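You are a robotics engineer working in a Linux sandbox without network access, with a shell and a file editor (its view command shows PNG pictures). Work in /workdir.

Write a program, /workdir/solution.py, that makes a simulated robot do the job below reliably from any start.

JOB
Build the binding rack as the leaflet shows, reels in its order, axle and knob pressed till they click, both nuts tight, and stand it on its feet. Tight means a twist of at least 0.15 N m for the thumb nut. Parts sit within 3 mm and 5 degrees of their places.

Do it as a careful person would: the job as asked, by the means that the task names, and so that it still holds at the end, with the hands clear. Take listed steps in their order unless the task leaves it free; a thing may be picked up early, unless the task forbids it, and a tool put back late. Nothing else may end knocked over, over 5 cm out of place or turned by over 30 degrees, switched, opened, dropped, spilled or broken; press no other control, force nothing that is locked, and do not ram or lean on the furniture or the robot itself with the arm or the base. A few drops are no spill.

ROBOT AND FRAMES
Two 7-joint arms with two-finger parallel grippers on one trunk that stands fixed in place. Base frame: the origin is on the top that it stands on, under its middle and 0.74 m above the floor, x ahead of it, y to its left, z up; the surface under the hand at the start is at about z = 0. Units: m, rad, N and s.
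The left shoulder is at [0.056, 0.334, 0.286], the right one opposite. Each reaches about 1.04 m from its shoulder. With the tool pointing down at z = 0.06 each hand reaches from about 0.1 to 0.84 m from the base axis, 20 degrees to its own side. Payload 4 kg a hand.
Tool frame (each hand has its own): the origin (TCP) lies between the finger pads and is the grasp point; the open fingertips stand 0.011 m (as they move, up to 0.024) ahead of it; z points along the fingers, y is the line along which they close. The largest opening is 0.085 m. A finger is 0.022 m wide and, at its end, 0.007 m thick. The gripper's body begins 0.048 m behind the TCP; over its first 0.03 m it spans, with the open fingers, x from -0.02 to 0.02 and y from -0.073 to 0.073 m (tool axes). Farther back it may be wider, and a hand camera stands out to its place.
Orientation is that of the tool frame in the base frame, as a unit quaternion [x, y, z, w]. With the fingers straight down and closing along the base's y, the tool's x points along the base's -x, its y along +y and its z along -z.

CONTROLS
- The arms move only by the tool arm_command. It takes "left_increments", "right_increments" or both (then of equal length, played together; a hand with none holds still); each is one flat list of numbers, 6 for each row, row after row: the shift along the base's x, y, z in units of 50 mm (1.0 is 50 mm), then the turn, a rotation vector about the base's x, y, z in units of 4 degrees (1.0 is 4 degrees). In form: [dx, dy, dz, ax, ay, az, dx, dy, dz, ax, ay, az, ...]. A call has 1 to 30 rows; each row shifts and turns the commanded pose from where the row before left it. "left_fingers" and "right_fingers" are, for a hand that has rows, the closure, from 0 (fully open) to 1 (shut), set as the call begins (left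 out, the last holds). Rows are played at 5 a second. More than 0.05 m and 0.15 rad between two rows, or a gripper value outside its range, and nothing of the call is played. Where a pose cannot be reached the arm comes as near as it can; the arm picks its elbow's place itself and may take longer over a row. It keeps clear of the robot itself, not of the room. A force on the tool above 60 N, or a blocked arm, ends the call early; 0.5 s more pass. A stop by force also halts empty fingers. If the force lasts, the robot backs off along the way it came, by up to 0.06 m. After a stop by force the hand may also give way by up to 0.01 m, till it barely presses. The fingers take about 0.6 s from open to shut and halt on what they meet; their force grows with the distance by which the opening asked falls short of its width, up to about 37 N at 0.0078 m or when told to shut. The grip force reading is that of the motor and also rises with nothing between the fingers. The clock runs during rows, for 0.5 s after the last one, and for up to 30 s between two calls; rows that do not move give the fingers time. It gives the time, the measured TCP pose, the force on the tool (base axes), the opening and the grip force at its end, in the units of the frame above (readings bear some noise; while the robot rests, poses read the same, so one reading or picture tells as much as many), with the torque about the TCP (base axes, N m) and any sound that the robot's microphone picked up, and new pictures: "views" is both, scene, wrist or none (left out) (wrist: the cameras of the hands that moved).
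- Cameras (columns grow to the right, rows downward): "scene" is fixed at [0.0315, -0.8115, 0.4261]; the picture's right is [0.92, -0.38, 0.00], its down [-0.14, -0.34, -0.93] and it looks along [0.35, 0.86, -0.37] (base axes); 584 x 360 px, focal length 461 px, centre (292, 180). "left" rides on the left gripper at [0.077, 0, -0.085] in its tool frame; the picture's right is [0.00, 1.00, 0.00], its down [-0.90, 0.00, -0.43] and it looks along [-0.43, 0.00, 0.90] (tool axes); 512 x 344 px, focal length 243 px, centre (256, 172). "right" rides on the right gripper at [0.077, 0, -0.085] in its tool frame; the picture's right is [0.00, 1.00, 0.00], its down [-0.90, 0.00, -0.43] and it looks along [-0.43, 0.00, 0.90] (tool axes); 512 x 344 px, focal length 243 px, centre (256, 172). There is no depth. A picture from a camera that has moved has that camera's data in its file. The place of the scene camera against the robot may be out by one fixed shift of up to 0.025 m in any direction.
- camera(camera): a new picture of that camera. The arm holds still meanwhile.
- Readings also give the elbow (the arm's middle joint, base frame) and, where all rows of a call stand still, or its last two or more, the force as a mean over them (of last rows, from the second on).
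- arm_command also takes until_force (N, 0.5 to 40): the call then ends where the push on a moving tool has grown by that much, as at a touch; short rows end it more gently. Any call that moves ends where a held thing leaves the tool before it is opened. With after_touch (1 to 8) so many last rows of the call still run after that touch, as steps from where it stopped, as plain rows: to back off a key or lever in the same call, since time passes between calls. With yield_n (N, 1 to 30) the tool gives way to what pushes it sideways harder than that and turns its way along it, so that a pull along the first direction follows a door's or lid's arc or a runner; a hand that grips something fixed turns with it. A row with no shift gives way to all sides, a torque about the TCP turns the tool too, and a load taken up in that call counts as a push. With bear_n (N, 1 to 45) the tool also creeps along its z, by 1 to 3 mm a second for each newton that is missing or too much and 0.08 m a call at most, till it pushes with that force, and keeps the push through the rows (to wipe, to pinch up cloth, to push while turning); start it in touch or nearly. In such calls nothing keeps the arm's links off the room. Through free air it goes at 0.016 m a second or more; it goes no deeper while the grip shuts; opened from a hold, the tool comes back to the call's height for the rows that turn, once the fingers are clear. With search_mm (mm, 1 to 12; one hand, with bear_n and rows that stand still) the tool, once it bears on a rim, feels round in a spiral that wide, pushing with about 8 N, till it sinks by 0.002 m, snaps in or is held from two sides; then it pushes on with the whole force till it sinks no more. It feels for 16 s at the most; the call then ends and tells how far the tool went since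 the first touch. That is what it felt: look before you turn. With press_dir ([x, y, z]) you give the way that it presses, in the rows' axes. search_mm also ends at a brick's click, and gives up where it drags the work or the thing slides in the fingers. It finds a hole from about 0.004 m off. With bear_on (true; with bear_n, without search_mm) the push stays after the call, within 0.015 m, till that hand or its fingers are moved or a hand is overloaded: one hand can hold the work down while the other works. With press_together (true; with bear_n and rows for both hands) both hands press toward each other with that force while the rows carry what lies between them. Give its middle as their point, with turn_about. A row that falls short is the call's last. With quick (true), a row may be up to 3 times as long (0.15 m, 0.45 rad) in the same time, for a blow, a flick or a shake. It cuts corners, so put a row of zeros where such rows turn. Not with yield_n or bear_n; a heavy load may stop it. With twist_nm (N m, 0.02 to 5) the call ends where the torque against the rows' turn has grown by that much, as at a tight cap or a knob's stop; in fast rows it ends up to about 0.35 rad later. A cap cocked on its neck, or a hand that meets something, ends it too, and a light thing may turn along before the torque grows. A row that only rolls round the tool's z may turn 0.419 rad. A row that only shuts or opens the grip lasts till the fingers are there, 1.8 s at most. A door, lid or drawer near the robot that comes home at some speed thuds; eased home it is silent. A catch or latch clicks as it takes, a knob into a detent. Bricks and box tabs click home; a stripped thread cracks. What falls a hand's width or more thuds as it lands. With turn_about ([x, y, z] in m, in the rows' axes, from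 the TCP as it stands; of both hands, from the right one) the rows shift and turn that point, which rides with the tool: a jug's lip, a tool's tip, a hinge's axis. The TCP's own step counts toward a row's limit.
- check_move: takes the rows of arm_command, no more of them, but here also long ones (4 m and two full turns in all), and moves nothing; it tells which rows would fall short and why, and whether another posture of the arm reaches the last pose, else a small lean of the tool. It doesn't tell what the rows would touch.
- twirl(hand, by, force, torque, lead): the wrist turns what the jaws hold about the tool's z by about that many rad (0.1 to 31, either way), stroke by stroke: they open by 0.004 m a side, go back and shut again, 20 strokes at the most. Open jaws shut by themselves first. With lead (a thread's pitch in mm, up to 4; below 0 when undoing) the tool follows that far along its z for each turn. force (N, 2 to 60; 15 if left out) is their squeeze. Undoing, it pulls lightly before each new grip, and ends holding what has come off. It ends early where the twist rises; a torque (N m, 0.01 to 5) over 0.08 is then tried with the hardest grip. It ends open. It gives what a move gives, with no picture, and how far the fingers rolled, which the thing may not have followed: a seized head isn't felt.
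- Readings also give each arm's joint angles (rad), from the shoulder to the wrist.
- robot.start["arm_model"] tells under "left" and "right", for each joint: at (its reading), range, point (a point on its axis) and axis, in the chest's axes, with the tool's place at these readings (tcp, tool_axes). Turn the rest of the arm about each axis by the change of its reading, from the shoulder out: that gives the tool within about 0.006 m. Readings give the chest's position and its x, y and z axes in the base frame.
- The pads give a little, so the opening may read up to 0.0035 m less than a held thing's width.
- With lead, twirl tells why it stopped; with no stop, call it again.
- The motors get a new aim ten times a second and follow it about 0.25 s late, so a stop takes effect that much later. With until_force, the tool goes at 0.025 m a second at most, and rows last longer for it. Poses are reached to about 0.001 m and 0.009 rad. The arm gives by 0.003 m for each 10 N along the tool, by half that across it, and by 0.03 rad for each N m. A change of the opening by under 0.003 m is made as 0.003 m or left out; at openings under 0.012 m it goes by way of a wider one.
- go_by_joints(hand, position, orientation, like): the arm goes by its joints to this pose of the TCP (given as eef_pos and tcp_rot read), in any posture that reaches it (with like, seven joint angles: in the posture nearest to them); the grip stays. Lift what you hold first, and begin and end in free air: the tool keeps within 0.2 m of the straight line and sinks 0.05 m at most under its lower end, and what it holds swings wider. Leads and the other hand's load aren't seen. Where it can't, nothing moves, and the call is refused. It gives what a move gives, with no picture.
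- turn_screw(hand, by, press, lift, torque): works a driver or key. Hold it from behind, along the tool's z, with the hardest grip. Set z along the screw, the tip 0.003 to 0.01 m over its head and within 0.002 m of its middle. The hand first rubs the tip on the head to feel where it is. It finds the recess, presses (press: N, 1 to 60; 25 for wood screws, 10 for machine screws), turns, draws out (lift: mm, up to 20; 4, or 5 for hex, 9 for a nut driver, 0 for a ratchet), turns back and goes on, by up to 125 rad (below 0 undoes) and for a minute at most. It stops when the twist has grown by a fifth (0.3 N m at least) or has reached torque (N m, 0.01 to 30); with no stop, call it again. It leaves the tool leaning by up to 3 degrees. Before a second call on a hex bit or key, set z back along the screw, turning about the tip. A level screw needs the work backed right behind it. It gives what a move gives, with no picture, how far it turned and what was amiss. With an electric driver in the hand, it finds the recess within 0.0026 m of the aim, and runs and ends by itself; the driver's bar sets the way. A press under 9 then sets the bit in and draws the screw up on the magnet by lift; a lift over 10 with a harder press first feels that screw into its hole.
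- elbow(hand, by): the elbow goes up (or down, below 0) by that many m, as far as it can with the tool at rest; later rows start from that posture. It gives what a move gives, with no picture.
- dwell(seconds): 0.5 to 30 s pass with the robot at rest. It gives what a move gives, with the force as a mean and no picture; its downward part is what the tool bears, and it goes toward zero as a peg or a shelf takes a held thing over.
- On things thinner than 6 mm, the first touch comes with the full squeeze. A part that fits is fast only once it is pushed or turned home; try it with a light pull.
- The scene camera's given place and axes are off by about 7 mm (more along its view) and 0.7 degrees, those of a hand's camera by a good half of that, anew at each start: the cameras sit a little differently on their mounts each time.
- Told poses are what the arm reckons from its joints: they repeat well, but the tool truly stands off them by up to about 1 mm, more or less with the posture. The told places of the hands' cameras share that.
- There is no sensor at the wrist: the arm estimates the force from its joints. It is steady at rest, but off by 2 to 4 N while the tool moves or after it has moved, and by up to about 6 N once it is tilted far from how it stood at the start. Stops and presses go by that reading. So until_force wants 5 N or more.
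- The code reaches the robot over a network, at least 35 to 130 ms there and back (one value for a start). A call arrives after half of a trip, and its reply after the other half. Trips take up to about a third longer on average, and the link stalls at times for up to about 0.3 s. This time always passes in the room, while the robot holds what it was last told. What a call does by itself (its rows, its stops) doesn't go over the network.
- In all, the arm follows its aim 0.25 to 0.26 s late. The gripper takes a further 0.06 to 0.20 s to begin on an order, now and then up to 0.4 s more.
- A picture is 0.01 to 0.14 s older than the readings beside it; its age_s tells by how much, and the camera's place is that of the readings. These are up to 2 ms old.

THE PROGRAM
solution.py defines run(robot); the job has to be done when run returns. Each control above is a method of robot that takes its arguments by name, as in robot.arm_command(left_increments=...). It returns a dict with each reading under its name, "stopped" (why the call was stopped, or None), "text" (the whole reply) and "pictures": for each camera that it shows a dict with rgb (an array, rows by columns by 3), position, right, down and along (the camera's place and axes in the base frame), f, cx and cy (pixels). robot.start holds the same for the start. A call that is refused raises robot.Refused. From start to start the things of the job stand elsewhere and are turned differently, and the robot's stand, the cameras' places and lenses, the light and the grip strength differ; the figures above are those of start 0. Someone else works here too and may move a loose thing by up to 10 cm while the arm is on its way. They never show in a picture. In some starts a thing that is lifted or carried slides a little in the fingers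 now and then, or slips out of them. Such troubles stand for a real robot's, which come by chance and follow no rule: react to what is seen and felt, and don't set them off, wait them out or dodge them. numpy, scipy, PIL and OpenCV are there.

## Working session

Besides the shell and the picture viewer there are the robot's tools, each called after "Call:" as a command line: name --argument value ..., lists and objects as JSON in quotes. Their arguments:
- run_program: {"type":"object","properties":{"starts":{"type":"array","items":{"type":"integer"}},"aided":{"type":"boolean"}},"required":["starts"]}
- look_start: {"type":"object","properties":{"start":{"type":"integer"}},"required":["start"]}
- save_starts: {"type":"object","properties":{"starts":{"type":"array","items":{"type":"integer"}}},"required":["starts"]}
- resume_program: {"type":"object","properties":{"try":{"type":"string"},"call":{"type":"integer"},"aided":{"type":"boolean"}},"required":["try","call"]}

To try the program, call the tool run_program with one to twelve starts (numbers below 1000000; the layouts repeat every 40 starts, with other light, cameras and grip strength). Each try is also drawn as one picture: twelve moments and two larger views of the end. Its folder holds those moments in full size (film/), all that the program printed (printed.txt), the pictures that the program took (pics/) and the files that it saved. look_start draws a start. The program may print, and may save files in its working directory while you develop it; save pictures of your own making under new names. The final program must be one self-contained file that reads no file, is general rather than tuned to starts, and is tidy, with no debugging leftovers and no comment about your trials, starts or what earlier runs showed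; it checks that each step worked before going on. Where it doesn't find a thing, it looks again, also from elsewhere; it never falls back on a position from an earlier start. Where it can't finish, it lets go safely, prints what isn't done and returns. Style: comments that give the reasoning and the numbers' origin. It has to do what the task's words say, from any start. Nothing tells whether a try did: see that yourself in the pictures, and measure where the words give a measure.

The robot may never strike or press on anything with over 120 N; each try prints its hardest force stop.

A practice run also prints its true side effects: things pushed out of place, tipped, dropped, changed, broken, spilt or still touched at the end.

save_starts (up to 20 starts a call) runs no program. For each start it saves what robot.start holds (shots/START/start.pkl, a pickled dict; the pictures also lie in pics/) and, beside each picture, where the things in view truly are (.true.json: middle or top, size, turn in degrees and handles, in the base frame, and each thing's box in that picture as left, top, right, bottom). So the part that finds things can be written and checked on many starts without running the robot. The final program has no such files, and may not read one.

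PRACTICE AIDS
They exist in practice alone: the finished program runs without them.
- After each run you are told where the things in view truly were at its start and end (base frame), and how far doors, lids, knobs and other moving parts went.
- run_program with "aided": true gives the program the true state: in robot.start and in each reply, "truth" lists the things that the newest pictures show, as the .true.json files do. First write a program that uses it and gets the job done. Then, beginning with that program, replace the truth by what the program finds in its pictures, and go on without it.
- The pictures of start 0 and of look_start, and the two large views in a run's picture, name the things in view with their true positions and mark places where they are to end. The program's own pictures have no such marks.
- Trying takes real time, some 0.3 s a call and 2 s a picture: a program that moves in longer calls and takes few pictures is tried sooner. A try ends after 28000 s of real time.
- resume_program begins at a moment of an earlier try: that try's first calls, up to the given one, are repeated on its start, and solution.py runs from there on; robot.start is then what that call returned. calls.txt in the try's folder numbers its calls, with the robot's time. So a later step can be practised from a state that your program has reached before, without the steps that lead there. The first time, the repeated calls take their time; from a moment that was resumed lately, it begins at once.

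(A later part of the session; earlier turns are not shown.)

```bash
        last = thing.pose
        # While something tall is astray, the hands stay above it.
        self.floor = 0.23 if thing.kind in ('frame', 'holder') else 0.0
        for views, low, high in self.searches(thing.middle):
            shares = []
            for carrier, seat in places:
                thing.put_on(carrier, seat)
                refit(views, carrier or thing, known + thing.riders)
                shares.append((support(views, thing, known + thing.riders), carrier, thing.seat))
            share, carrier, seat = max(shares, key=lambda entry: entry[0], default=(0, None, None))
            thing.put_on(None, last)
            if share < 0.6:
                carrier, seat = None, locate(views, low, high, thing, known, self.fixtures) if views else None
            if seat:
                thing.put_on(carrier, seat)
                thing.lost, self.floor = False, 0.0
                return
        raise Trouble(f'the {thing.name} is nowhere to be seen')


'''
s=s.replace('''IN_HAND = np.array([0.003, 0.0005, 0.003, 0.005, 0.05, 0.005])''','''# Mostly it has not, and then its place is known better from the taking than one view can tell.
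IN_HAND = np.array([[0.0006, 0.0004, 0.0006, 0.005, 0.012, 0.005], [0.005, 0.0005, 0.005, 0.005, 0.15, 0.005]])''')
open('src/h_look.py','w').write(s)
E
cat > src/i_handle.py <<'E'
# ----------------------------------------------------------------------- taking and placing
# How far above a thing's underside the fingertips end. The axle is held so deep that the
# palm is right over its end, and can push it.
GRIP_LOW = {'spacer': 0.0018, 'reel': 0.005, 'sleeve': 0.060, 'nut': 0.003, 'knob': 0.005,
            'axle': 0.143, 'frame': 0.0025, 'cheek': 0.0025}
# Leans of the hand in degrees, first the usual ones. At 38 the wrist clears the shaft while
# the camera, underneath, still clears the bench. Below 0 the camera is on top.
USUAL_LEANS = {'axle': (0,), 'cheek': (0, 25, -25)}
MORE_LEANS = (48, 20, -20, -40, -60)
SPARE_OPENING = 0.014
TOUCH = 7.0      # N; the force reading is off by up to 4 N while the arm moves


class Grip:
    """One way for the fingers to hold a thing: the tool's pose in the thing's own frame.

    The upright through point runs through the middle of the pads' square ends.
    """

    def __init__(self, kind, lean, point=(0, 0, 0), side=0, width=None, low=None):
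        self.lean, self.width = np.radians(lean), width or 2 * TURNED[kind][0]
        R = tool_axes(np.radians(side), self.lean)
        height = (low or GRIP_LOW[kind]) + FINGER_HALF * (np.cos(self.lean) + abs(np.sin(self.lean)))
        self.pose = Pose(point + height * Z - R[:, 2] * (finger_reach(self.width) - FINGER_HALF), R)
        self.opening = self.width + SPARE_OPENING


def grips(thing, leans):
    """Round parts are taken across; the cheek across its stem, or across one end of its bar."""
    if thing.kind == 'cheek':
        stem = [((0, -0.035, 0), side, 2 * STEM_HALF) for side in (90, -90)]
        bar = [((x, RODS[0, 1], 0), side, BAR_TOP - FOOT) for x in (-0.038, 0.038) for side in (0, 180)]
        return [Grip('cheek', lean, *place) for lean in leans for place in stem + bar]
    if not thing.fallen:
        return [Grip(thing.kind, lean) for lean in leans]
    # On a fallen part the pads' corners (16 mm from their middle) have to stay off the bench.
    # That leaves a flat ring little pad, unless they reach past its underside.
    point = max(0, 0.0172 - TURNED[thing.kind][0]) * X
    low = {'spacer': -0.003, 'nut': -0.002, 'knob': 0.001, 'axle': 0.1}.get(thing.kind)
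    return [Grip(thing.kind, lean, point, low=low) for lean in leans if lean > 30]


def spins(kind):
    """The turns about its axis that leave a thing as it is."""
    return [lying(0 * Z, yaw) for yaw in np.radians(np.arange(0, 360, 15) if kind in TURNED else [0])]


def backward(tool):
    """The level part of the way from the fingers to the wrist."""
    return flat(-tool.R[:, 2])


class Place:
    """Where a part is to go: a seat on a carrier, or (None) a pose on the bench.

    rise is how far over that seat it meets the shaft or hole that it goes onto. It is
    there once it has come down to within slack of the seat.
    """

    def __init__(self, carrier, seat, rise=0.0, slack=0.008):
        self.carrier, self.seat, self.rise, self.slack = carrier, seat, rise, slack

    @property
    def pose(self):
        return self.carrier.pose @ self.seat if self.carrier else self.seat


class Handler(Lookout):
    """Takes parts up and puts them down, looking before each touch."""

    def take_ways(self, hand, thing, grip):
        """Ways through a pose to look from, one just over the thing, and the grip."""
        alike = spins(thing.kind)
        if thing.fallen:
            alike = [Pose()] + [Pose(thing.height * Z, turn(X, np.pi))] * (thing.kind != 'axle')
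        options = []
        for spin in alike:
            at = thing.pose @ spin @ grip.pose
            near = at.raised(0.045)
            options.append((0, [near.moved(0.085 * Z + 0.05 * backward(at)), near, at], grip))
            if thing.carrier is None and at.R[2, 2] > -0.9:
                # Under something, or close by it, the hand comes in at a slant.
                near = at.moved(0.012 * Z)
                options.append((0.6, [near.moved(-0.12 * at.R[:, 2]), near, at], grip))
        return self.ways(hand, options, opening=grip.opening, load=(thing, grip.pose.inverse()),
                         mate=thing.carrier, others=self.at_home(other(hand)))

    def put_ways(self, hand, thing, hold, opening, place):
        """Ways through a pose to look from, one over the place, and the place itself."""
        options = []
        for spin in spins(thing.kind):
            at = place.pose @ spin @ hold.inverse()
            near = at.raised(place.rise + 0.012)
            for cost, back in ((0, 0.12), (0.5, 0.03)):
                options.append((cost, [near.moved(0.025 * Z + back * backward(at)), near, at], None))
        return self.ways(hand, options, opening=opening, load=(thing, hold), mate=place.carrier,
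                         others=self.at_home(other(hand)))

    def plans(self, parts, place):
        """(cost, part, ways to take it) for each grip that also serves at the place, the best first."""
        plans, puts = [], {}
        for leans in (USUAL_LEANS.get(parts[0].kind, (38, 0)), MORE_LEANS):
            for hand, part in itertools.product(HANDS, parts):
                for k, grip in enumerate(grips(part, leans)):
                    key = hand, leans, k, part.fallen
                    if key not in puts:
                        puts[key] = self.put_ways(hand, part, grip.pose.inverse(), grip.opening, place)
                    ways = puts[key] and self.take_ways(hand, part, grip)
                    if ways:
                        plans.append((puts[key][0].cost + ways[0].cost + abs(grip.lean) + part.fallen, part, ways))
            if plans:
                break
        return sorted(plans, key=lambda plan: plan[0])

    def approach(self, ways):
        """Bring an empty hand to the start of one of its ways, with the other one out of the way."""
        hand = ways[0].hand
        self.go_home(other(hand))
        self.set_opening(hand, ways[0].tag.opening)
        return self.reach(ways)

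    def fetch(self, plans):
        """Take a part by the best plan that a path leads to; gives the hand, or None."""
        for _, part, ways in plans[:5]:
            way = self.approach(ways)
            if way:
                self.take(part, way)
                return way.hand
        return None

    def take(self, thing, way):
        hand, grip, expected = way.hand, way.tag, thing.pose
        self.way_out[hand] = grip.opening, way.poses[1].p[2], way.poses[0]
        for stage in (1, 2):
            self.measure(self.look(hand), thing)
            if thing.pose.distance(expected)[0] > 0.012:
                raise Trouble(f'the {thing.name} has been moved')
            # A round part that stands has no heading of its own to follow.
            pose = thing.pose if thing.fallen or thing.kind in BOARDS else Pose(thing.pose.p, expected.R)
            _, near, at = (pose @ expected.inverse() @ planned for planned in way.poses)
            self.move(hand, near if stage == 1 else at.raised(0.012))
        if self.move(hand, at, step=0.004, touch=TOUCH + 3):
            thing.lost = True
            raise Trouble(f'the fingers met something at the {thing.name}')
        self.settle(hand, at)
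        self.close_on(hand, thing, grip)
        thing.put_on(None, at @ grip.pose.inverse())
        self.held[hand], self.hold[hand] = thing, self.pose(hand).inverse() @ thing.pose
        self.withdraw(hand)

    def close_on(self, hand, thing, grip):
        self.set_opening(hand, 0)
        thing.gripped = self.opening(hand)
        if not -0.004 < thing.gripped - grip.width < 0.003:
            thing.lost = True
            raise Trouble(f'the fingers did not close on the {thing.name}')

    def tool_for(self, hand, target):
        """The tool's pose, nearest to how it stands, that has the held thing at a target."""
        thing = self.held[hand]
        R = swing(thing.pose.R[:, 2], target.R[:, 2]) @ thing.pose.R if thing.kind in TURNED else target.R
        return Pose(target.p, R) @ self.hold[hand].inverse()

    def bring(self, hand, place):
        """Carry the held part to where it can be lowered onto a place, and measure both."""
        thing = self.held[hand]
        opening = thing.gripped + SPARE_OPENING
        self.go_home(other(hand))
        for _ in range(3):
            hold, target = self.hold[hand], place.pose
            way = self.reach(self.put_ways(hand, thing, hold, opening, place))
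            if not way:
                raise Trouble(f'no free way leads to the place for the {thing.name}')
            view = self.look(hand)
            self.measure_hold(view, hand)
            if place.carrier:
                self.measure(view, place.carrier)
            # The way holds good for small changes only.
            changes = np.array([hold.distance(self.hold[hand]), target.distance(place.pose)])
            if (changes < (0.005, 0.06)).all():
                break
        self.way_out[hand] = opening, way.poses[1].p[2], way.poses[0]

    def lower(self, hand, place):
        """Lower the held part onto a place until it rests there, feeling for the way in."""
        self.bring(hand, place)
        thing, target = self.held[hand], place.pose
        at = self.tool_for(hand, target)
        self.move(hand, at.raised(place.rise + 0.012))
        self.settle(hand, at.raised(place.rise + 0.005), self.hold[hand].p)
        for _ in range(6):
            down = thing.pose.p[2] - target.p[2] + 0.008
            if not self.move(hand, self.pose(hand).raised(-down), step=0.005, touch=TOUCH):
                raise Trouble(f'nothing was felt under the {thing.name}')
            short = thing.pose.p[2] - target.p[2]
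            if short < place.slack:
                return
            if not place.rise or short > place.rise + 0.01 or not self.feel_in(hand, short > place.rise - 0.006):
                break
        raise Trouble(f'the {thing.name} does not go onto its place')

    def feel_in(self, hand, on_top):
        """Hop the held part about on the rim that stopped it; tells whether it sank in.

        The doubt about the hole is a cloud of guesses. A miss discounts those near it, and
        the next hop aims where most are left. On top of a shaft, aims were off by 1.2 mm
        along the camera's heading and 0.6 mm across it, and a hole takes from 0.8 mm off.
        Farther down, at the shoulder under a rod's thread, there is less of both.
        """
        thing = self.held[hand]
        rim, yaw = thing.middle, thing.pose.yaw
        # The cheek's turn counts by how far it moves its holes.
        lever = RODS[1, 0] if thing.kind == 'cheek' else 0.0
        spread, catch = ((0.0016, 0.001, 0.013 * lever), 0.0008) if on_top else ((0.0007, 0.0007, 0.008 * lever), 0.0005)
        guesses = lying(0 * Z, self.pose(hand).yaw).at(np.random.default_rng(0).normal(size=(1500, 3)) * spread)
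        near, odds = np.linalg.norm(guesses[:, None] - guesses, axis=2) < catch, np.ones(len(guesses))
        for hop in range(24):
            here = flat(thing.middle - rim) + wrap(thing.pose.yaw - yaw) * lever * Z
            odds[np.linalg.norm(guesses - here, axis=1) < catch] *= 0.1
            change = guesses[(near @ odds).argmax()] - here
            spin = change[2] / lever * Z if lever else 0 * Z
            shift = flat(change) + np.cross(spin, self.pose(hand).p - thing.middle)
            # Aiming 2.5 mm under the rim presses on it with some 6 N.
            rows = np.outer([0.004 if hop else 0.0015, 0.002, 0, -0.004, -0.002, 0], [0, 0, 1, 0, 0, 0])
            rows[1] += [*shift, *spin]
            stopped = self.rows(hand, rows)
            self.check_hold(hand)
            if stopped or thing.middle[2] < rim[2] - 0.0014:
                return not stopped
        return False

    def let_go(self, hand, place):
        thing = self.held[hand]
        self.held[hand] = None
        thing.put_on(place.carrier, place.seat)
        self.withdraw(hand)

    def free_poses(self, thing):
        """Empty places for a thing in the part of the bench that is easy to work on, the best first."""
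        others = np.vstack([self.fixtures, spheres_of(
            t for t in self.things if t is not thing and t.carrier is not thing and not t.lost)])
        others = others[others[:, 2] < TIP_Z + 0.05]
        yaws = np.radians(np.arange(0, 360, 45)) if thing.kind in BOARDS else [0]
        middle, own = flat(thing.pose.local(thing.middle)), own_balls(thing.kind)[::3]
        ranked = []
        for spot, yaw in itertools.product(plane_grid(np.arange(0.2, 0.5, 0.04),
                                                      np.arange(-0.3, 0.4, 0.05)).reshape(-1, 3), yaws):
            pose = lying(spot, yaw) @ Pose(-middle)
            apart = np.linalg.norm(pose.at(own[:, :3])[:, None, :2] - others[:, :2], axis=2)
            gap = min((apart - own[:, 3:] - others[:, 3]).min(), (self.corner - spot[:2]).min() - 0.1)
            if gap > 0.015:
                # Room round it counts most; the frame should not be moved far either.
                effort = np.dot(thing.pose.distance(pose), (1, 0.04)) * (thing.kind == 'frame')
                ranked.append((np.linalg.norm(spot - (0.33, 0.03, 0)) - 3 * min(gap, 0.09) + effort, pose))
        poses = []
        for _, pose in sorted(ranked, key=lambda entry: entry[0]):
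            if all(np.dot(pose.distance(better), (1, 0.1)) > 0.06 for better in poses):
                poses.append(pose)
        return poses

    def put_down(self, hand):
        """Get rid of the held part: back into the holder, or onto a free spot."""
        thing, holder = self.held[hand], self.all('holder')[0]
        places = [Place(holder, seat, AXLE_STUB if kind == 'axle' else PEG_TOP - HOLDER_H, 0.006)
                  for kind, seat in HOLDER_SEATS if kind == thing.kind
                  and all(rider.seat.distance(seat)[0] > 0.01 for rider in holder.riders)]
        places += [Place(None, pose) for pose in self.free_poses(thing)[:20] if thing.kind != 'axle']
        for place in places:
            if self.put_ways(hand, thing, self.hold[hand], thing.gripped + SPARE_OPENING, place):
                self.lower(hand, place)
                return self.let_go(hand, place)
        raise Trouble(f'there is no place to put the {thing.name} down')


E
cat > src/j_rack.py <<'E'
# ------------------------------------------------------------------- handling the rack itself
# Seats on the frame. The axle's collar ends 3 mm over the board; a spacer and a reel add 40 mm.
AXLE_SEAT = Pose((BOARD - AXLE_STUB) * Z)
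SPACER_SEATS = [Pose((BOARD + COLLAR_H + 0.04 * k) * Z) for k in range(5)]
REEL_SEATS = [seat.raised(TURNED['spacer'][1]) for seat in SPACER_SEATS[:4]]
SLEEVE_SEATS = [Pose(rod + (BOARD + k * TURNED['sleeve'][1]) * Z) for k in (0, 1) for rod in RODS]
CHEEK_SEAT = Pose((BOARD + 2 * TURNED['sleeve'][1]) * Z)
NUT_SEATS = [Pose(rod + CHEEK_SEAT.p + BOARD * Z) for rod in RODS]
KNOB_SEAT = CHEEK_SEAT.raised(BOARD)
TWIST = 0.25     # N m; the job asks for 0.15, and the torque reading is unsure by 0.1


def side_grips(kind, point, headings, leans, **options):
    """Grips on the rack by a hand that leans over to one of these headings (degrees)."""
    return [Grip(kind, lean, point, toward + 180 * (lean < 0), **options) for toward in headings for lean in leans]


# Grips in the frame's own axes. A reel is held from the stem's side, a sleeve from outside.
REEL_GRIPS = [grip for seat in REEL_SEATS[1:3]
              for grip in side_grips('reel', seat.p, range(0, 181, 20), (55, 68, -55, -68), low=0.001)]
SLEEVE_GRIPS = [side_grips('sleeve', rod + 0.05 * Z, range(first, first + 161, 20), (55, 68, -55, -68), low=0.01)
                for rod, first in zip(RODS, (130, -110))]
BAR_GRIPS = [grip for sign in (-1, 1) for grip in side_grips(
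    'frame', (0.06 * sign, RODS[0, 1], 0), [90 - 90 * sign], (38, 48, -62), width=BAR_TOP - FOOT)]
STEM_GRIPS = side_grips('frame', (0, -0.01, 0), [90], (0, 20, 40, -20, -40, -60), width=2 * STEM_HALF)
# The finished rack hangs level from the middle of its end cheek.
TOP_GRIPS = [Grip('cheek', lean, CHEEK_SEAT.p - 0.035 * Y, side, 2 * STEM_HALF)
             for lean in (0, 20, -20) for side in (90, -90)]


def tipped(pose, degrees):
    """The rack's pose when it is tipped over its feet's edge; at 90 it stands on them."""
    return pose @ Pose(FOOT * Y, turn(X, np.radians(degrees))) @ Pose(-FOOT * Y)


class RackHandler(Handler):
    """Holds, shifts and tips the frame with all that is on it, and turns the nuts."""

    @property
    def frame(self):
        return self.all('frame')[0]

    def route_ways(self, hand, grips, route):
        """Ways that come straight in to a grip, take the frame through some poses, and go out again."""
        options = []
        for grip in grips:
            out = grip.pose @ Pose(-0.11 * Z)
            options.append((0, [route[0] @ out] + [pose @ grip.pose for pose in route] + [route[-1] @ out], grip))
        room = dict(opening=grips[0].opening, others=self.at_home(other(hand)))
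        clear = self.room(hand, **room).line_clearance(*sample_lines([poses[:2] for _, poses, _ in options]))
        return self.ways(hand, [option for option, gap in zip(options, clear) if gap > 0],
                         without=self.frame, **room)

    def moves(self, grip_sets, route):
        """Ways of either hand to take the frame along a route, if nothing stands on that."""
        others = [self.fixtures, spheres_of(t for t in self.things if self.frame not in (t, t.carrier))]
        for a, b in zip(route, route[1:]):
            for share in np.linspace(0, 1, 2 + int(np.dot(a.distance(b), (1, 0.15)) / 0.02))[1:]:
                with supposing(self.frame, a.toward(b, share)):
                    places = spheres_of([self.frame])[:, :2]
                    if room_taken(self.frame, others, 0.002) or (places > self.corner - 0.02).any() \
                            or (places < self.corner - (BENCH_DEPTH, BENCH_WIDTH) + 0.05).any():
                        return []
        return sorted((way for hand in HANDS for grips in grip_sets for way in self.route_ways(hand, grips, route)),
                      key=lambda way: way.cost)

    def grasp_rack(self, way):
        """From the start of a way, measure the rack and close the fingers on it."""
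        hand, grip, expected = way.hand, way.tag, self.frame.pose
        self.measure(self.look(hand), self.frame)
        if np.dot(self.frame.pose.distance(expected), (1, 0.1)) > 0.012:
            raise Trouble('the frame has been moved')
        at = self.frame.pose @ grip.pose
        self.way_out[hand] = grip.opening, 0, at @ Pose(-0.11 * Z)
        self.move(hand, at @ Pose(-0.06 * Z))
        if self.move(hand, at, step=0.005, touch=TOUCH + 3):
            self.frame.lost = True
            raise Trouble('the fingers met something at the frame')
        self.settle(hand, at)
        self.close_on(hand, self.frame, grip)

    def move_rack(self, ways):
        """Take the frame along its route by the best way that a path leads to; False if none."""
        way = next(filter(None, (self.approach([way]) for way in ways[:6])), None)
        if not way:
            return False
        hand, grip = way.hand, way.tag
        self.grasp_rack(way)
        self.held[hand], self.hold[hand] = self.frame, grip.pose.inverse()
        # The rack's small correction since the planning applies to its whole route.
        correction = self.pose(hand) @ way.poses[1].inverse()
        correction = lying(flat(correction.p), correction.yaw)
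        try:
            for pose in way.poses[2:-2]:
                self.move(hand, correction @ pose, step=0.01)
            self.move(hand, (correction @ way.poses[-2]).raised(0.002), step=0.01)
            self.move(hand, self.pose(hand).raised(-0.006), step=0.002, touch=TOUCH + 3)
        except Trouble:
            self.frame.lost = True
            raise
        finally:
            self.held[hand] = None
            self.way_out[hand] = grip.opening, 0, self.pose(hand) @ Pose(-0.11 * Z)
        self.frame.pose = correction @ way.poses[-2] @ grip.pose.inverse()
        self.withdraw(hand)
        self.measure(self.look(hand), self.frame)
        return True

    def shifts(self, pose, lift):
        """Ways to bring the lying frame to a pose: just clear of the bench with lift, else sliding."""
        start = self.frame.pose
        if lift:
            route = [start] + [start.toward(pose, share).raised(0.006) for share in (0, 0.5, 1)] + [pose]
            return self.moves([TOP_GRIPS], route)
        return self.moves([BAR_GRIPS] + [STEM_GRIPS] * (not self.frame.riders), [start, pose])

    def tippings(self):
        return self.moves([REEL_GRIPS], [tipped(self.frame.pose, degrees) for degrees in range(0, 91, 15)])

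    def screw_plans(self, nut):
        """(cost, way to hold the rack, ways to turn the nut with the other hand), the best first.

        On its own the rack turns along before a nut is tight. A hold on a reel or on the
        other rod keeps it back. A stroke of three quarters of a turn is best: what the nut
        sits off the pads' middle then lies across them, and the next grip takes it out.
        """
        grip, plans, options = Grip('nut', 0), [], []
        for stroke, spin in itertools.product((4.6, 3.1, 1.6), spins('nut')[::2]):
            at = nut.pose @ spin @ grip.pose
            rolled = [at @ lying(0 * Z, stroke * k / 3) for k in range(4)]
            options.append((0.5 * (4.6 - stroke), [at.raised(0.05)] + rolled, stroke))
        far_rod = int(np.linalg.norm(nut.seat.p[:2] - RODS[:, :2], axis=1).argmax())
        for hand in HANDS:
            holds = [way for grips in (REEL_GRIPS, SLEEVE_GRIPS[far_rod])
                     for way in self.route_ways(hand, grips, [self.frame.pose])]
            tried = []
            for hold in sorted(holds, key=lambda way: way.cost):
                if len(tried) < 5 and all(np.linalg.norm(hold.poses[0].p - p) > 0.06 for p in tried):
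                    tried.append(hold.poses[0].p)
                    body = self.arms[hand].body(hold.q_end, hold.tag.opening) + [0, 0, 0, 0.01]
                    turns = self.ways(other(hand), options, opening=grip.opening, mate=self.frame, others=body)
                    plans += [(hold.cost + way.cost, hold, turns) for way in turns[:1]]
        return sorted(plans, key=lambda plan: plan[0])

    def screw(self, nut, plans):
        """Turn a nut down and tighten it by the best plan that paths lead to; False if none."""
        grip = Grip('nut', 0)
        for _, hold, turns in plans[:4]:
            if not self.approach([hold]):
                continue
            self.grasp_rack(hold)
            hand = other(hold.hand)
            self.set_opening(hand, grip.opening)
            way = self.reach(turns)
            if way:
                self.measure(self.look(hand), self.frame)
                at = Pose(nut.pose.at(grip.pose.p), way.poses[1].R)
                self.way_out[hand] = grip.opening, way.poses[0].p[2], way.poses[0]
                if self.move(hand, at, step=0.005, touch=TOUCH + 3):
                    raise Trouble('the fingers met something at the nut')
                self.turn_tight(hand, nut, grip, at, way.tag)
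                self.withdraw(hand)
                self.go_home(hand)
            self.withdraw(hold.hand)
            if way:
                return True
        return False

    def turn_tight(self, hand, nut, grip, at, stroke):
        """Turn a nut in strokes till it twice resists, the second time from a fresh grip and slowly.

        It has a little over six turns to go. Each stroke begins and ends at the pose at.
        """
        turned, resisted = 0.0, False
        while turned < 9 * 2 * np.pi:
            self.settle(hand, at)
            self.close_on(hand, nut, grip)
            # A light push makes the thread catch, and leaves room for the nut's way down.
            self.rows(hand, [[0, 0, -0.0015, 0, 0, 0]])
            stopped = self.roll(hand, *((0.8, 0.04) if resisted else (stroke, 0.4)), twist_nm=TWIST)
            rolled = (at.yaw - self.pose(hand).yaw + 0.1) % (2 * np.pi) - 0.1
            self.set_opening(hand, grip.opening)
            self.roll(hand, -rolled)
            if stopped and 'torque' not in stopped:
                raise Trouble(f'the {hand} hand was {stopped}')
            if stopped and resisted:
                return
            turned, resisted = turned + rolled, bool(stopped)
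        raise Trouble('the nut turns and turns without getting tight')


E
git mv -k src/j_job.py src/k_job.py 2>/dev/null; rm -f src/j_job.py; cat > src/k_job.py <<'E'
# ---------------------------------------------------------------------------------- the job
STACK = [('spacer', SPACER_SEATS[0])] + [
    step for k in range(4) for step in (('reel', REEL_SEATS[k]), ('spacer', SPACER_SEATS[k + 1]))]
STEPS = ([('axle', AXLE_SEAT)] + STACK + [('sleeve', seat) for seat in SLEEVE_SEATS]
         + [('cheek', CHEEK_SEAT)] + [('nut', seat) for seat in NUT_SEATS] + [('knob', KNOB_SEAT)])
THREAD = 0.019           # length of a rod's thread, at whose end a part can rest on the shank
# How far over its seat a part may stop and be let go. A nut sinks 6 mm before its thread
# catches. The cheek has to be past the rods' shoulders, 8 mm over its seat.
SLACK = {'axle': 0.008, 'cheek': 0.004, 'nut': 0.0095, 'knob': 0.0095}
TRIES = 8


class Job(RackHandler):
    def __init__(self, robot):
        super().__init__(robot)
        self.done = 0            # steps of STEPS that are finished
        self.fast = set()        # parts that have clicked home or are tight

    def place_for(self, step):
        kind, seat = STEPS[step]
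        return Place(self.frame, seat, AXLE_STUB if kind == 'axle' else TIP_Z - seat.p[2], SLACK.get(kind, 0.008))

    def parts_for(self, step):
        kind, seat = STEPS[step]
        colour = self.order[REEL_SEATS.index(seat)] if kind == 'reel' else None
        return [part for part in self.all(kind) if part.colour == colour and part not in self.frame.riders[:step]]

    def find_lost(self):
        """Find what is astray. A part may have slid down its shaft or back into the holder."""
        for thing in sorted((t for t in self.things if t.lost), key=lambda t: t.carrier is not None):
            places = [(thing.carrier, thing.seat)] if thing.carrier or thing.pose.p[2] < 0.002 else []
            if thing is self.frame:
                pose = thing.pose
                degrees = np.degrees(np.arccos(np.clip(pose.R[2, 2], -1, 1)))
                places = [(None, tipped(pose, end - degrees)) for end in (0, 90)]
                places = [(None, p.raised(z - p.p[2])) for (_, p), z in zip(places, (0, -FOOT))]
            elif thing.kind in TURNED or thing.kind == 'cheek':
                seats = [(self.all('holder')[0], seat) for kind, seat in HOLDER_SEATS if kind == thing.kind]
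                if self.done < len(STEPS) and thing in self.parts_for(self.done):
                    seat = STEPS[self.done][1]
                    seats += [(self.frame, seat)]
                    seats += [(self.frame, Pose(flat(seat.p) + (TIP_Z - THREAD) * Z))] * (thing.kind == 'sleeve')
                places += [(carrier, seat) for carrier, seat in seats
                           if np.hypot(*(carrier.pose.at(seat.p) - thing.pose.p)[:2]) < 0.02]
            self.find(thing, places)

    def make_room(self, wanted, things):
        """Move one of these things to where wanted() finds a way."""
        far_off = Pose((-2, 0, 0))
        for k, thing in enumerate(things):
            if k and thing is not self.frame:
                # A mere neighbour is only worth moving if it is in the way.
                with supposing(thing, far_off):
                    if not wanted():
                        continue
            for pose in self.free_poses(thing)[:60 if thing.kind in BOARDS else 6]:
                place = Place(None, pose)
                ways = self.shifts(pose, self.done == len(STEPS)) if thing is self.frame \
                    else self.plans([thing], place)
                with supposing(thing, pose):
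                    if not (ways and wanted()):
                        continue
                if thing is self.frame:
                    if self.move_rack(ways):
                        return
                elif hand := self.fetch(ways):
                    self.lower(hand, place)
                    return self.let_go(hand, place)
        raise Trouble(f'the hands cannot get at the {things[0].name} as they need to')

    def neighbours(self, things):
        """The loose things near these, the nearest first."""
        loose = {t: min(np.linalg.norm(flat(t.middle - thing.middle)) for thing in things) for t in self.things
                 if t.carrier is None and t.kind not in ('leaflet', 'holder', 'axle') and t not in things}
        return sorted((t for t in loose if loose[t] < 0.3), key=loose.get)

    def install(self):
        """Put the next part on."""
        place, parts = self.place_for(self.done), self.parts_for(self.done)
        if any(part.seat is place.seat for part in parts):
            return
        hand = next((hand for hand in HANDS if self.held[hand] in parts), None)
        for _ in range(3):
            hand = hand or self.fetch(self.plans(parts, place))
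            if hand:
                self.lower(hand, place)
                if parts[0].kind == 'axle' and self.press(hand):
                    self.fast.add(parts[0])
                return self.let_go(hand, place)
            loose = [part for part in parts if part.carrier is None]
            self.make_room(lambda: self.plans(parts, place),
                           loose[:1] + [self.frame] + self.neighbours(loose[:1] + [self.frame]))
        raise Trouble(f'the {parts[0].name} cannot be taken as its seat requires')

    def press_home(self, part):
        """Press on a part's top with shut fingertips till it clicks."""
        top = part.pose.at((0, 0, part.height)) + (finger_reach(0) + 0.025) * Z
        ways = []
        for hand in HANDS:
            poses = [Pose(top, tool_axes(side)) for side in np.radians(np.arange(0, 360, 30))]
            ways += self.ways(hand, [(0, [pose.raised(0.03), pose.raised(-0.025)], None) for pose in poses],
                              opening=0.0, mate=self.frame, others=self.at_home(other(hand)))
        for way in sorted(ways, key=lambda way: way.cost)[:6]:
            hand = way.hand
            self.go_home(other(hand))
            if self.reach([way]):
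                self.measure(self.look(hand), self.frame)
                self.set_opening(hand, 0)
                self.way_out[hand] = 0, way.poses[0].p[2], way.poses[0]
                self.settle(hand, Pose(flat(part.pose.p) + top[2] * Z, way.poses[0].R))
                self.heard.clear()
                touched = self.move(hand, self.pose(hand).raised(-0.032), step=0.004, touch=TOUCH)
                if not (touched and (self.clicked() or self.press(hand))):
                    raise Trouble(f'the {part.name} did not click')
                self.withdraw(hand)
                return
        raise Trouble(f'no free way leads to the top of the {part.name}')

    def tighten(self, nut):
        for _ in range(3):
            if self.screw(nut, self.screw_plans(nut)):
                return
            self.make_room(lambda: self.screw_plans(nut), [self.frame] + self.neighbours([self.frame]))
        raise Trouble('the hands find no room to tighten a nut')

    def step(self):
        """Put the next part on, and make it fast if it is one of those."""
        self.install()
        part = self.frame.riders[self.done]
        if part not in self.fast and part.kind in ('axle', 'knob', 'nut'):
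            (self.tighten if part.kind == 'nut' else self.press_home)(part)
            self.fast.add(part)
        self.done += 1

    def stand_up(self):
        """Tip the rack onto its feet, first turning it to where an arm can do that with ease."""
        def easy():
            return [way for way in self.tippings() if way.cost < 1.5]

        for _ in range(3):
            if self.frame.fallen or self.move_rack(easy()):
                return
            self.make_room(easy, [self.frame])
        raise Trouble('the hands find no room to stand the rack up')

    def clear_away(self):
        """Bring both hands out of close quarters, the higher one first."""
        for hand in sorted(HANDS, key=lambda hand: -self.pose(hand).p[2]):
            self.withdraw(hand)

    def persist(self, task):
        """Do a task; after each mishap sort things out and go at it again."""
        for attempt in range(TRIES):
            try:
                self.clear_away()
                self.find_lost()
                # A part that has twice failed to go on is gripped anew.
                for hand in HANDS:
                    if self.held[hand] and attempt % 3 == 2:
                        self.put_down(hand)
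                return task()
            except (Trouble, self.robot.Refused) as mishap:
                print('Mishap:', mishap)
        raise Trouble('that did not get better with more tries')

    def build(self):
        while self.done < len(STEPS):
            self.persist(self.step)
        self.persist(self.stand_up)


def run(robot):
    job = Job(robot)
    job.survey()
    job.build()


E
./build.sh; ./py -c "import lib"; cat tmp/t5.py | head -30
```

```text
from off import *
W={}
for s in SURV:
    V,M=views_of(SURV[s]); c=np.array(find_corner(V)); t0=time.process_time()
    st=pickle.load(open(SURV[s]+'/start.pkl','rb')); RP=np.vstack([MAST]+[Arm(st,h).column for h in HANDS])
    T=identify(V,c,RP)
    if T is None: print(s,'FAIL'); continue
    tr=true_things(V[-1].rec['truth'])
    err=[min(np.linalg.norm((t.pose.p-a.pose.p)[:2]) for t in T if t.kind==a.kind)*1000 for a in tr]
    print(s,''.join(t.kind[0] for t in T),np.round(err,1),'%.2f'%min(support(V,t,T) for t in T if t.kind in SMALL_PARTS),'%.1fs'%(time.process_time()-t0))
    W[s]=(c,[(t.kind,t.colour,t.pose.p,t.pose.R) for t in T])
pickle.dump(W,open('tmp/worlds.pkl','wb'))
```

```bash
cd /workdir && ls && wc -l src/*.py && cat build.sh resume.sh && cat exp/dev.py
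```

```text
build.sh
exp
lib.py
mock.py
off.py
pics
py
resume.sh
runs
shots
solution.py
src
src_old1
start0
summ.py
tmp
tools.py
   164 src/a_head.py
   329 src/b_arm.py
   184 src/c_things.py
    97 src/d_view.py
   235 src/e_motion.py
   122 src/f_fit.py
   247 src/g_find.py
   140 src/h_look.py
   274 src/i_handle.py
   191 src/j_rack.py
   177 src/k_job.py
  2160 total
#!/bin/bash
# build.sh [extra files]: library + extras -> solution.py ; library alone -> lib.py
cd /workdir; cat src/*.py > lib.py; cat lib.py "$@" > solution.py
#!/bin/bash
# usage: resume.sh RUN CALL [experiment.py]
python - "$1" "$2" <<'P' > tmp/state.py
import sys,zlib,base64
print('_STATE=(%s,%r)'%(sys.argv[2],base64.b64encode(zlib.compress(open('runs/%s/ck_%s.pkl'%(sys.argv[1],sys.argv[2]),'rb').read()))))
P
./build.sh exp/dev.py tmp/state.py $3


# ---- development harness
import pickle as _pk, time as _tm
np.set_printoptions(precision=4, suppress=True, linewidth=170)
_LOG=open('dev.txt','w'); _VIEWS=open('views.pkl','wb'); _N=[0]; _T0=_tm.time()
def dbg(*a): print(*a,file=_LOG,flush=True)
_call=Hands.call
def _call2(self,control,**k):
    _N[0]+=1
    try: st=_call(self,control,**k)
    except Exception as e: dbg(_N[0],'REFUSED',control,e); raise
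    h=k.get('hand') or ('left' if 'left_increments' in k else 'right'); o=self.reading
    ex=[l[:150] for l in o['text'].split('\n') if not l.startswith(('left_','right_','chest','t:','left joints','right joints'))]
    n=len(k.get(h+'_increments',[]))//6
    ex=[e for e in ex if e]
    if n==1 and len(k)==1 and not ex: return st
    dbg(' ',_N[0],'t%.0f'%o['t'],'r%.0f'%(_tm.time()-_T0),control[:5],h[0],n or '',{a:(round(b,2) if isinstance(b,float) else b) for a,b in k.items() if a not in('hand','position','orientation','like') and 'incr' not in a} or '',np.array(o[h+'_eef_pos']),'F',np.array(o[h+'_ft_force']),'w',o[h+'_gripper_width'],('dq %.2f'%np.abs(np.array(k['like'])-self.joints(h)).max()) if 'like' in k else '',ex or '')
    return st
Hands.call=_call2
_vinit=View.__init__
def _vinit2(self,picture,mount,tool,opening,parts):
    _vinit(self,picture,mount,tool,opening,parts)
    import sys; f=sys._getframe(1); st=[]
    while f and len(st)<5: st.append(f.f_code.co_name); f=f.f_back
    hand=sys._getframe(1).f_locals.get('hand'); H=sys._getframe(1).f_locals.get('self')
    things=[(t.kind,t.name,t.pose.p,t.pose.R,t.lost) for t in getattr(H,'things',[])]
    self.n=_N[0]
    _pk.dump(dict(n=_N[0],hand=hand,stack=st,picture=picture,mount=mount.copy(),p=tool.p,R=tool.R,opening=opening,parts=parts,things=things,truth=getattr(getattr(H,'robot',None),'_truth',None)),_VIEWS); _VIEWS.flush()
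View.__init__=_vinit2
class _Robot:
    def __init__(s,r): s._r=r; s._truth=r.start.get('truth')
    def __getattr__(s,a): return getattr(s._r,a)
    def camera(s,**k):
        _N[0]+=1; o=s._r.camera(**k); s._truth=o.get('truth'); return o
    def check_move(s,**k):
        _N[0]+=1; return s._r.check_move(**k)
def _true(H,thing):
    K={'frame':'rack frame','spacer':'spacer ring','reel':'binding reel','sleeve':'rail sleeve','cheek':'end cheek','axle':'reel axle','nut':'thumb nut','knob':'axle knob','holder':'rail holder'}
    m=thing.middle.copy()
    if thing.kind=='frame': m[2]=0.107
    c=[t for t in getattr(H.robot,'_truth',None) or [] if t['name']==K[thing.kind]]
    if not c: return ''
    t=min(c,key=lambda t:np.linalg.norm(t['centre']-m))
    return 'est-true %s tilt %s'%(((m-t['centre'])*1000).round(1),t.get('tilt'))+(' dyaw %.1f'%np.degrees(wrap(thing.pose.yaw-np.radians(t['yaw']))) if thing.kind in BOARDS else '')
_last=[]
_fit=fit
def fit(*a,**k):
    _last.append(_fit(*a,**k)); return _last[-1]
def _wrap(name,get):
    f=getattr(Lookout,name)
    def g(self,view,x,*a,**k):
        t=get(self,x); p=t.pose; _last.clear(); r=f(self,view,x,*a,**k)
        dbg('   ',name,'v%d'%view.n,t.name,r,' '.join('%d/%.2f'%l[0] for l in _last),'moved',((t.middle-(p@t.pose.inverse()).at(t.middle))*1000).round(1),'turn',np.degrees(to_rotvec(t.pose.R@p.R.T)).round(1),_true(self,t)); return r
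    setattr(Lookout,name,g)
_wrap('measure',lambda s,x:x); _wrap('measure_hold',lambda s,x:s.held[x])
_take=Handler.take
def _take2(self,thing,ways,*a,**k):
    w=ways[0]; dbg('== take',thing.name,thing.pose.p,w.hand,'lean %.0f'%np.degrees(w.tag.lean),'side %.0f'%np.degrees(heading(w.poses[-1].R[:,0])),'cost %.2f'%w.cost)
    return _take(self,thing,ways,*a,**k)
Handler.take=_take2
import io as _io, base64 as _b64, zlib as _zl, types as _ty, traceback as _tb
class _P(_pk.Pickler):
    def persistent_id(s,o):
        if isinstance(o,(type,_ty.FunctionType)) and globals().get(o.__name__) is o and o.__module__==Pose.__module__: return o.__name__
class _U(_pk.Unpickler):
    def persistent_load(s,n): return globals()[n]
def ckpt(job,label='',**extra):
    d={k:v for k,v in job.__dict__.items() if k not in('robot',)}
    d['reading']={k:v for k,v in job.reading.items() if k not in('pictures','truth')}
    with open('ck_%d.pkl'%_N[0],'wb') as f: _P(f).dump((d,extra))
    dbg('## ckpt',_N[0],label)
def _ck(cls,name):
    if not hasattr(cls,name): return
    f=getattr(cls,name)
    def g(self,*a,**k):
        ckpt(self,name,a=a); return f(self,*a,**k)
    setattr(cls,name,g)
for _n in ('install','lower','tighten','stand_up','press_home'): _ck(Job,_n)
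_STATE=None
def experiment(job,extra): job.build()
_run=run
def run(robot):
    _pk.dump({k:v for k,v in robot.start.items() if k!='pictures'},open('start.pkl','wb'))
    try:
        if _STATE:
            d,extra=_U(_io.BytesIO(_zl.decompress(_b64.b64decode(_STATE[1])))).load(); _N[0]=_STATE[0]
            job=Job.__new__(Job); job.__dict__.update(d); job.robot=_Robot(robot)
            experiment(job,extra)
        else: _run(_Robot(robot))
    except Exception: dbg(_tb.format_exc(limit=-3)); print('EXC',_tb.format_exc().splitlines()[-1])
    finally: dbg('real %.0f s, cpu %.0f s'%(_tm.time()-_T0,_tm.process_time()))
```

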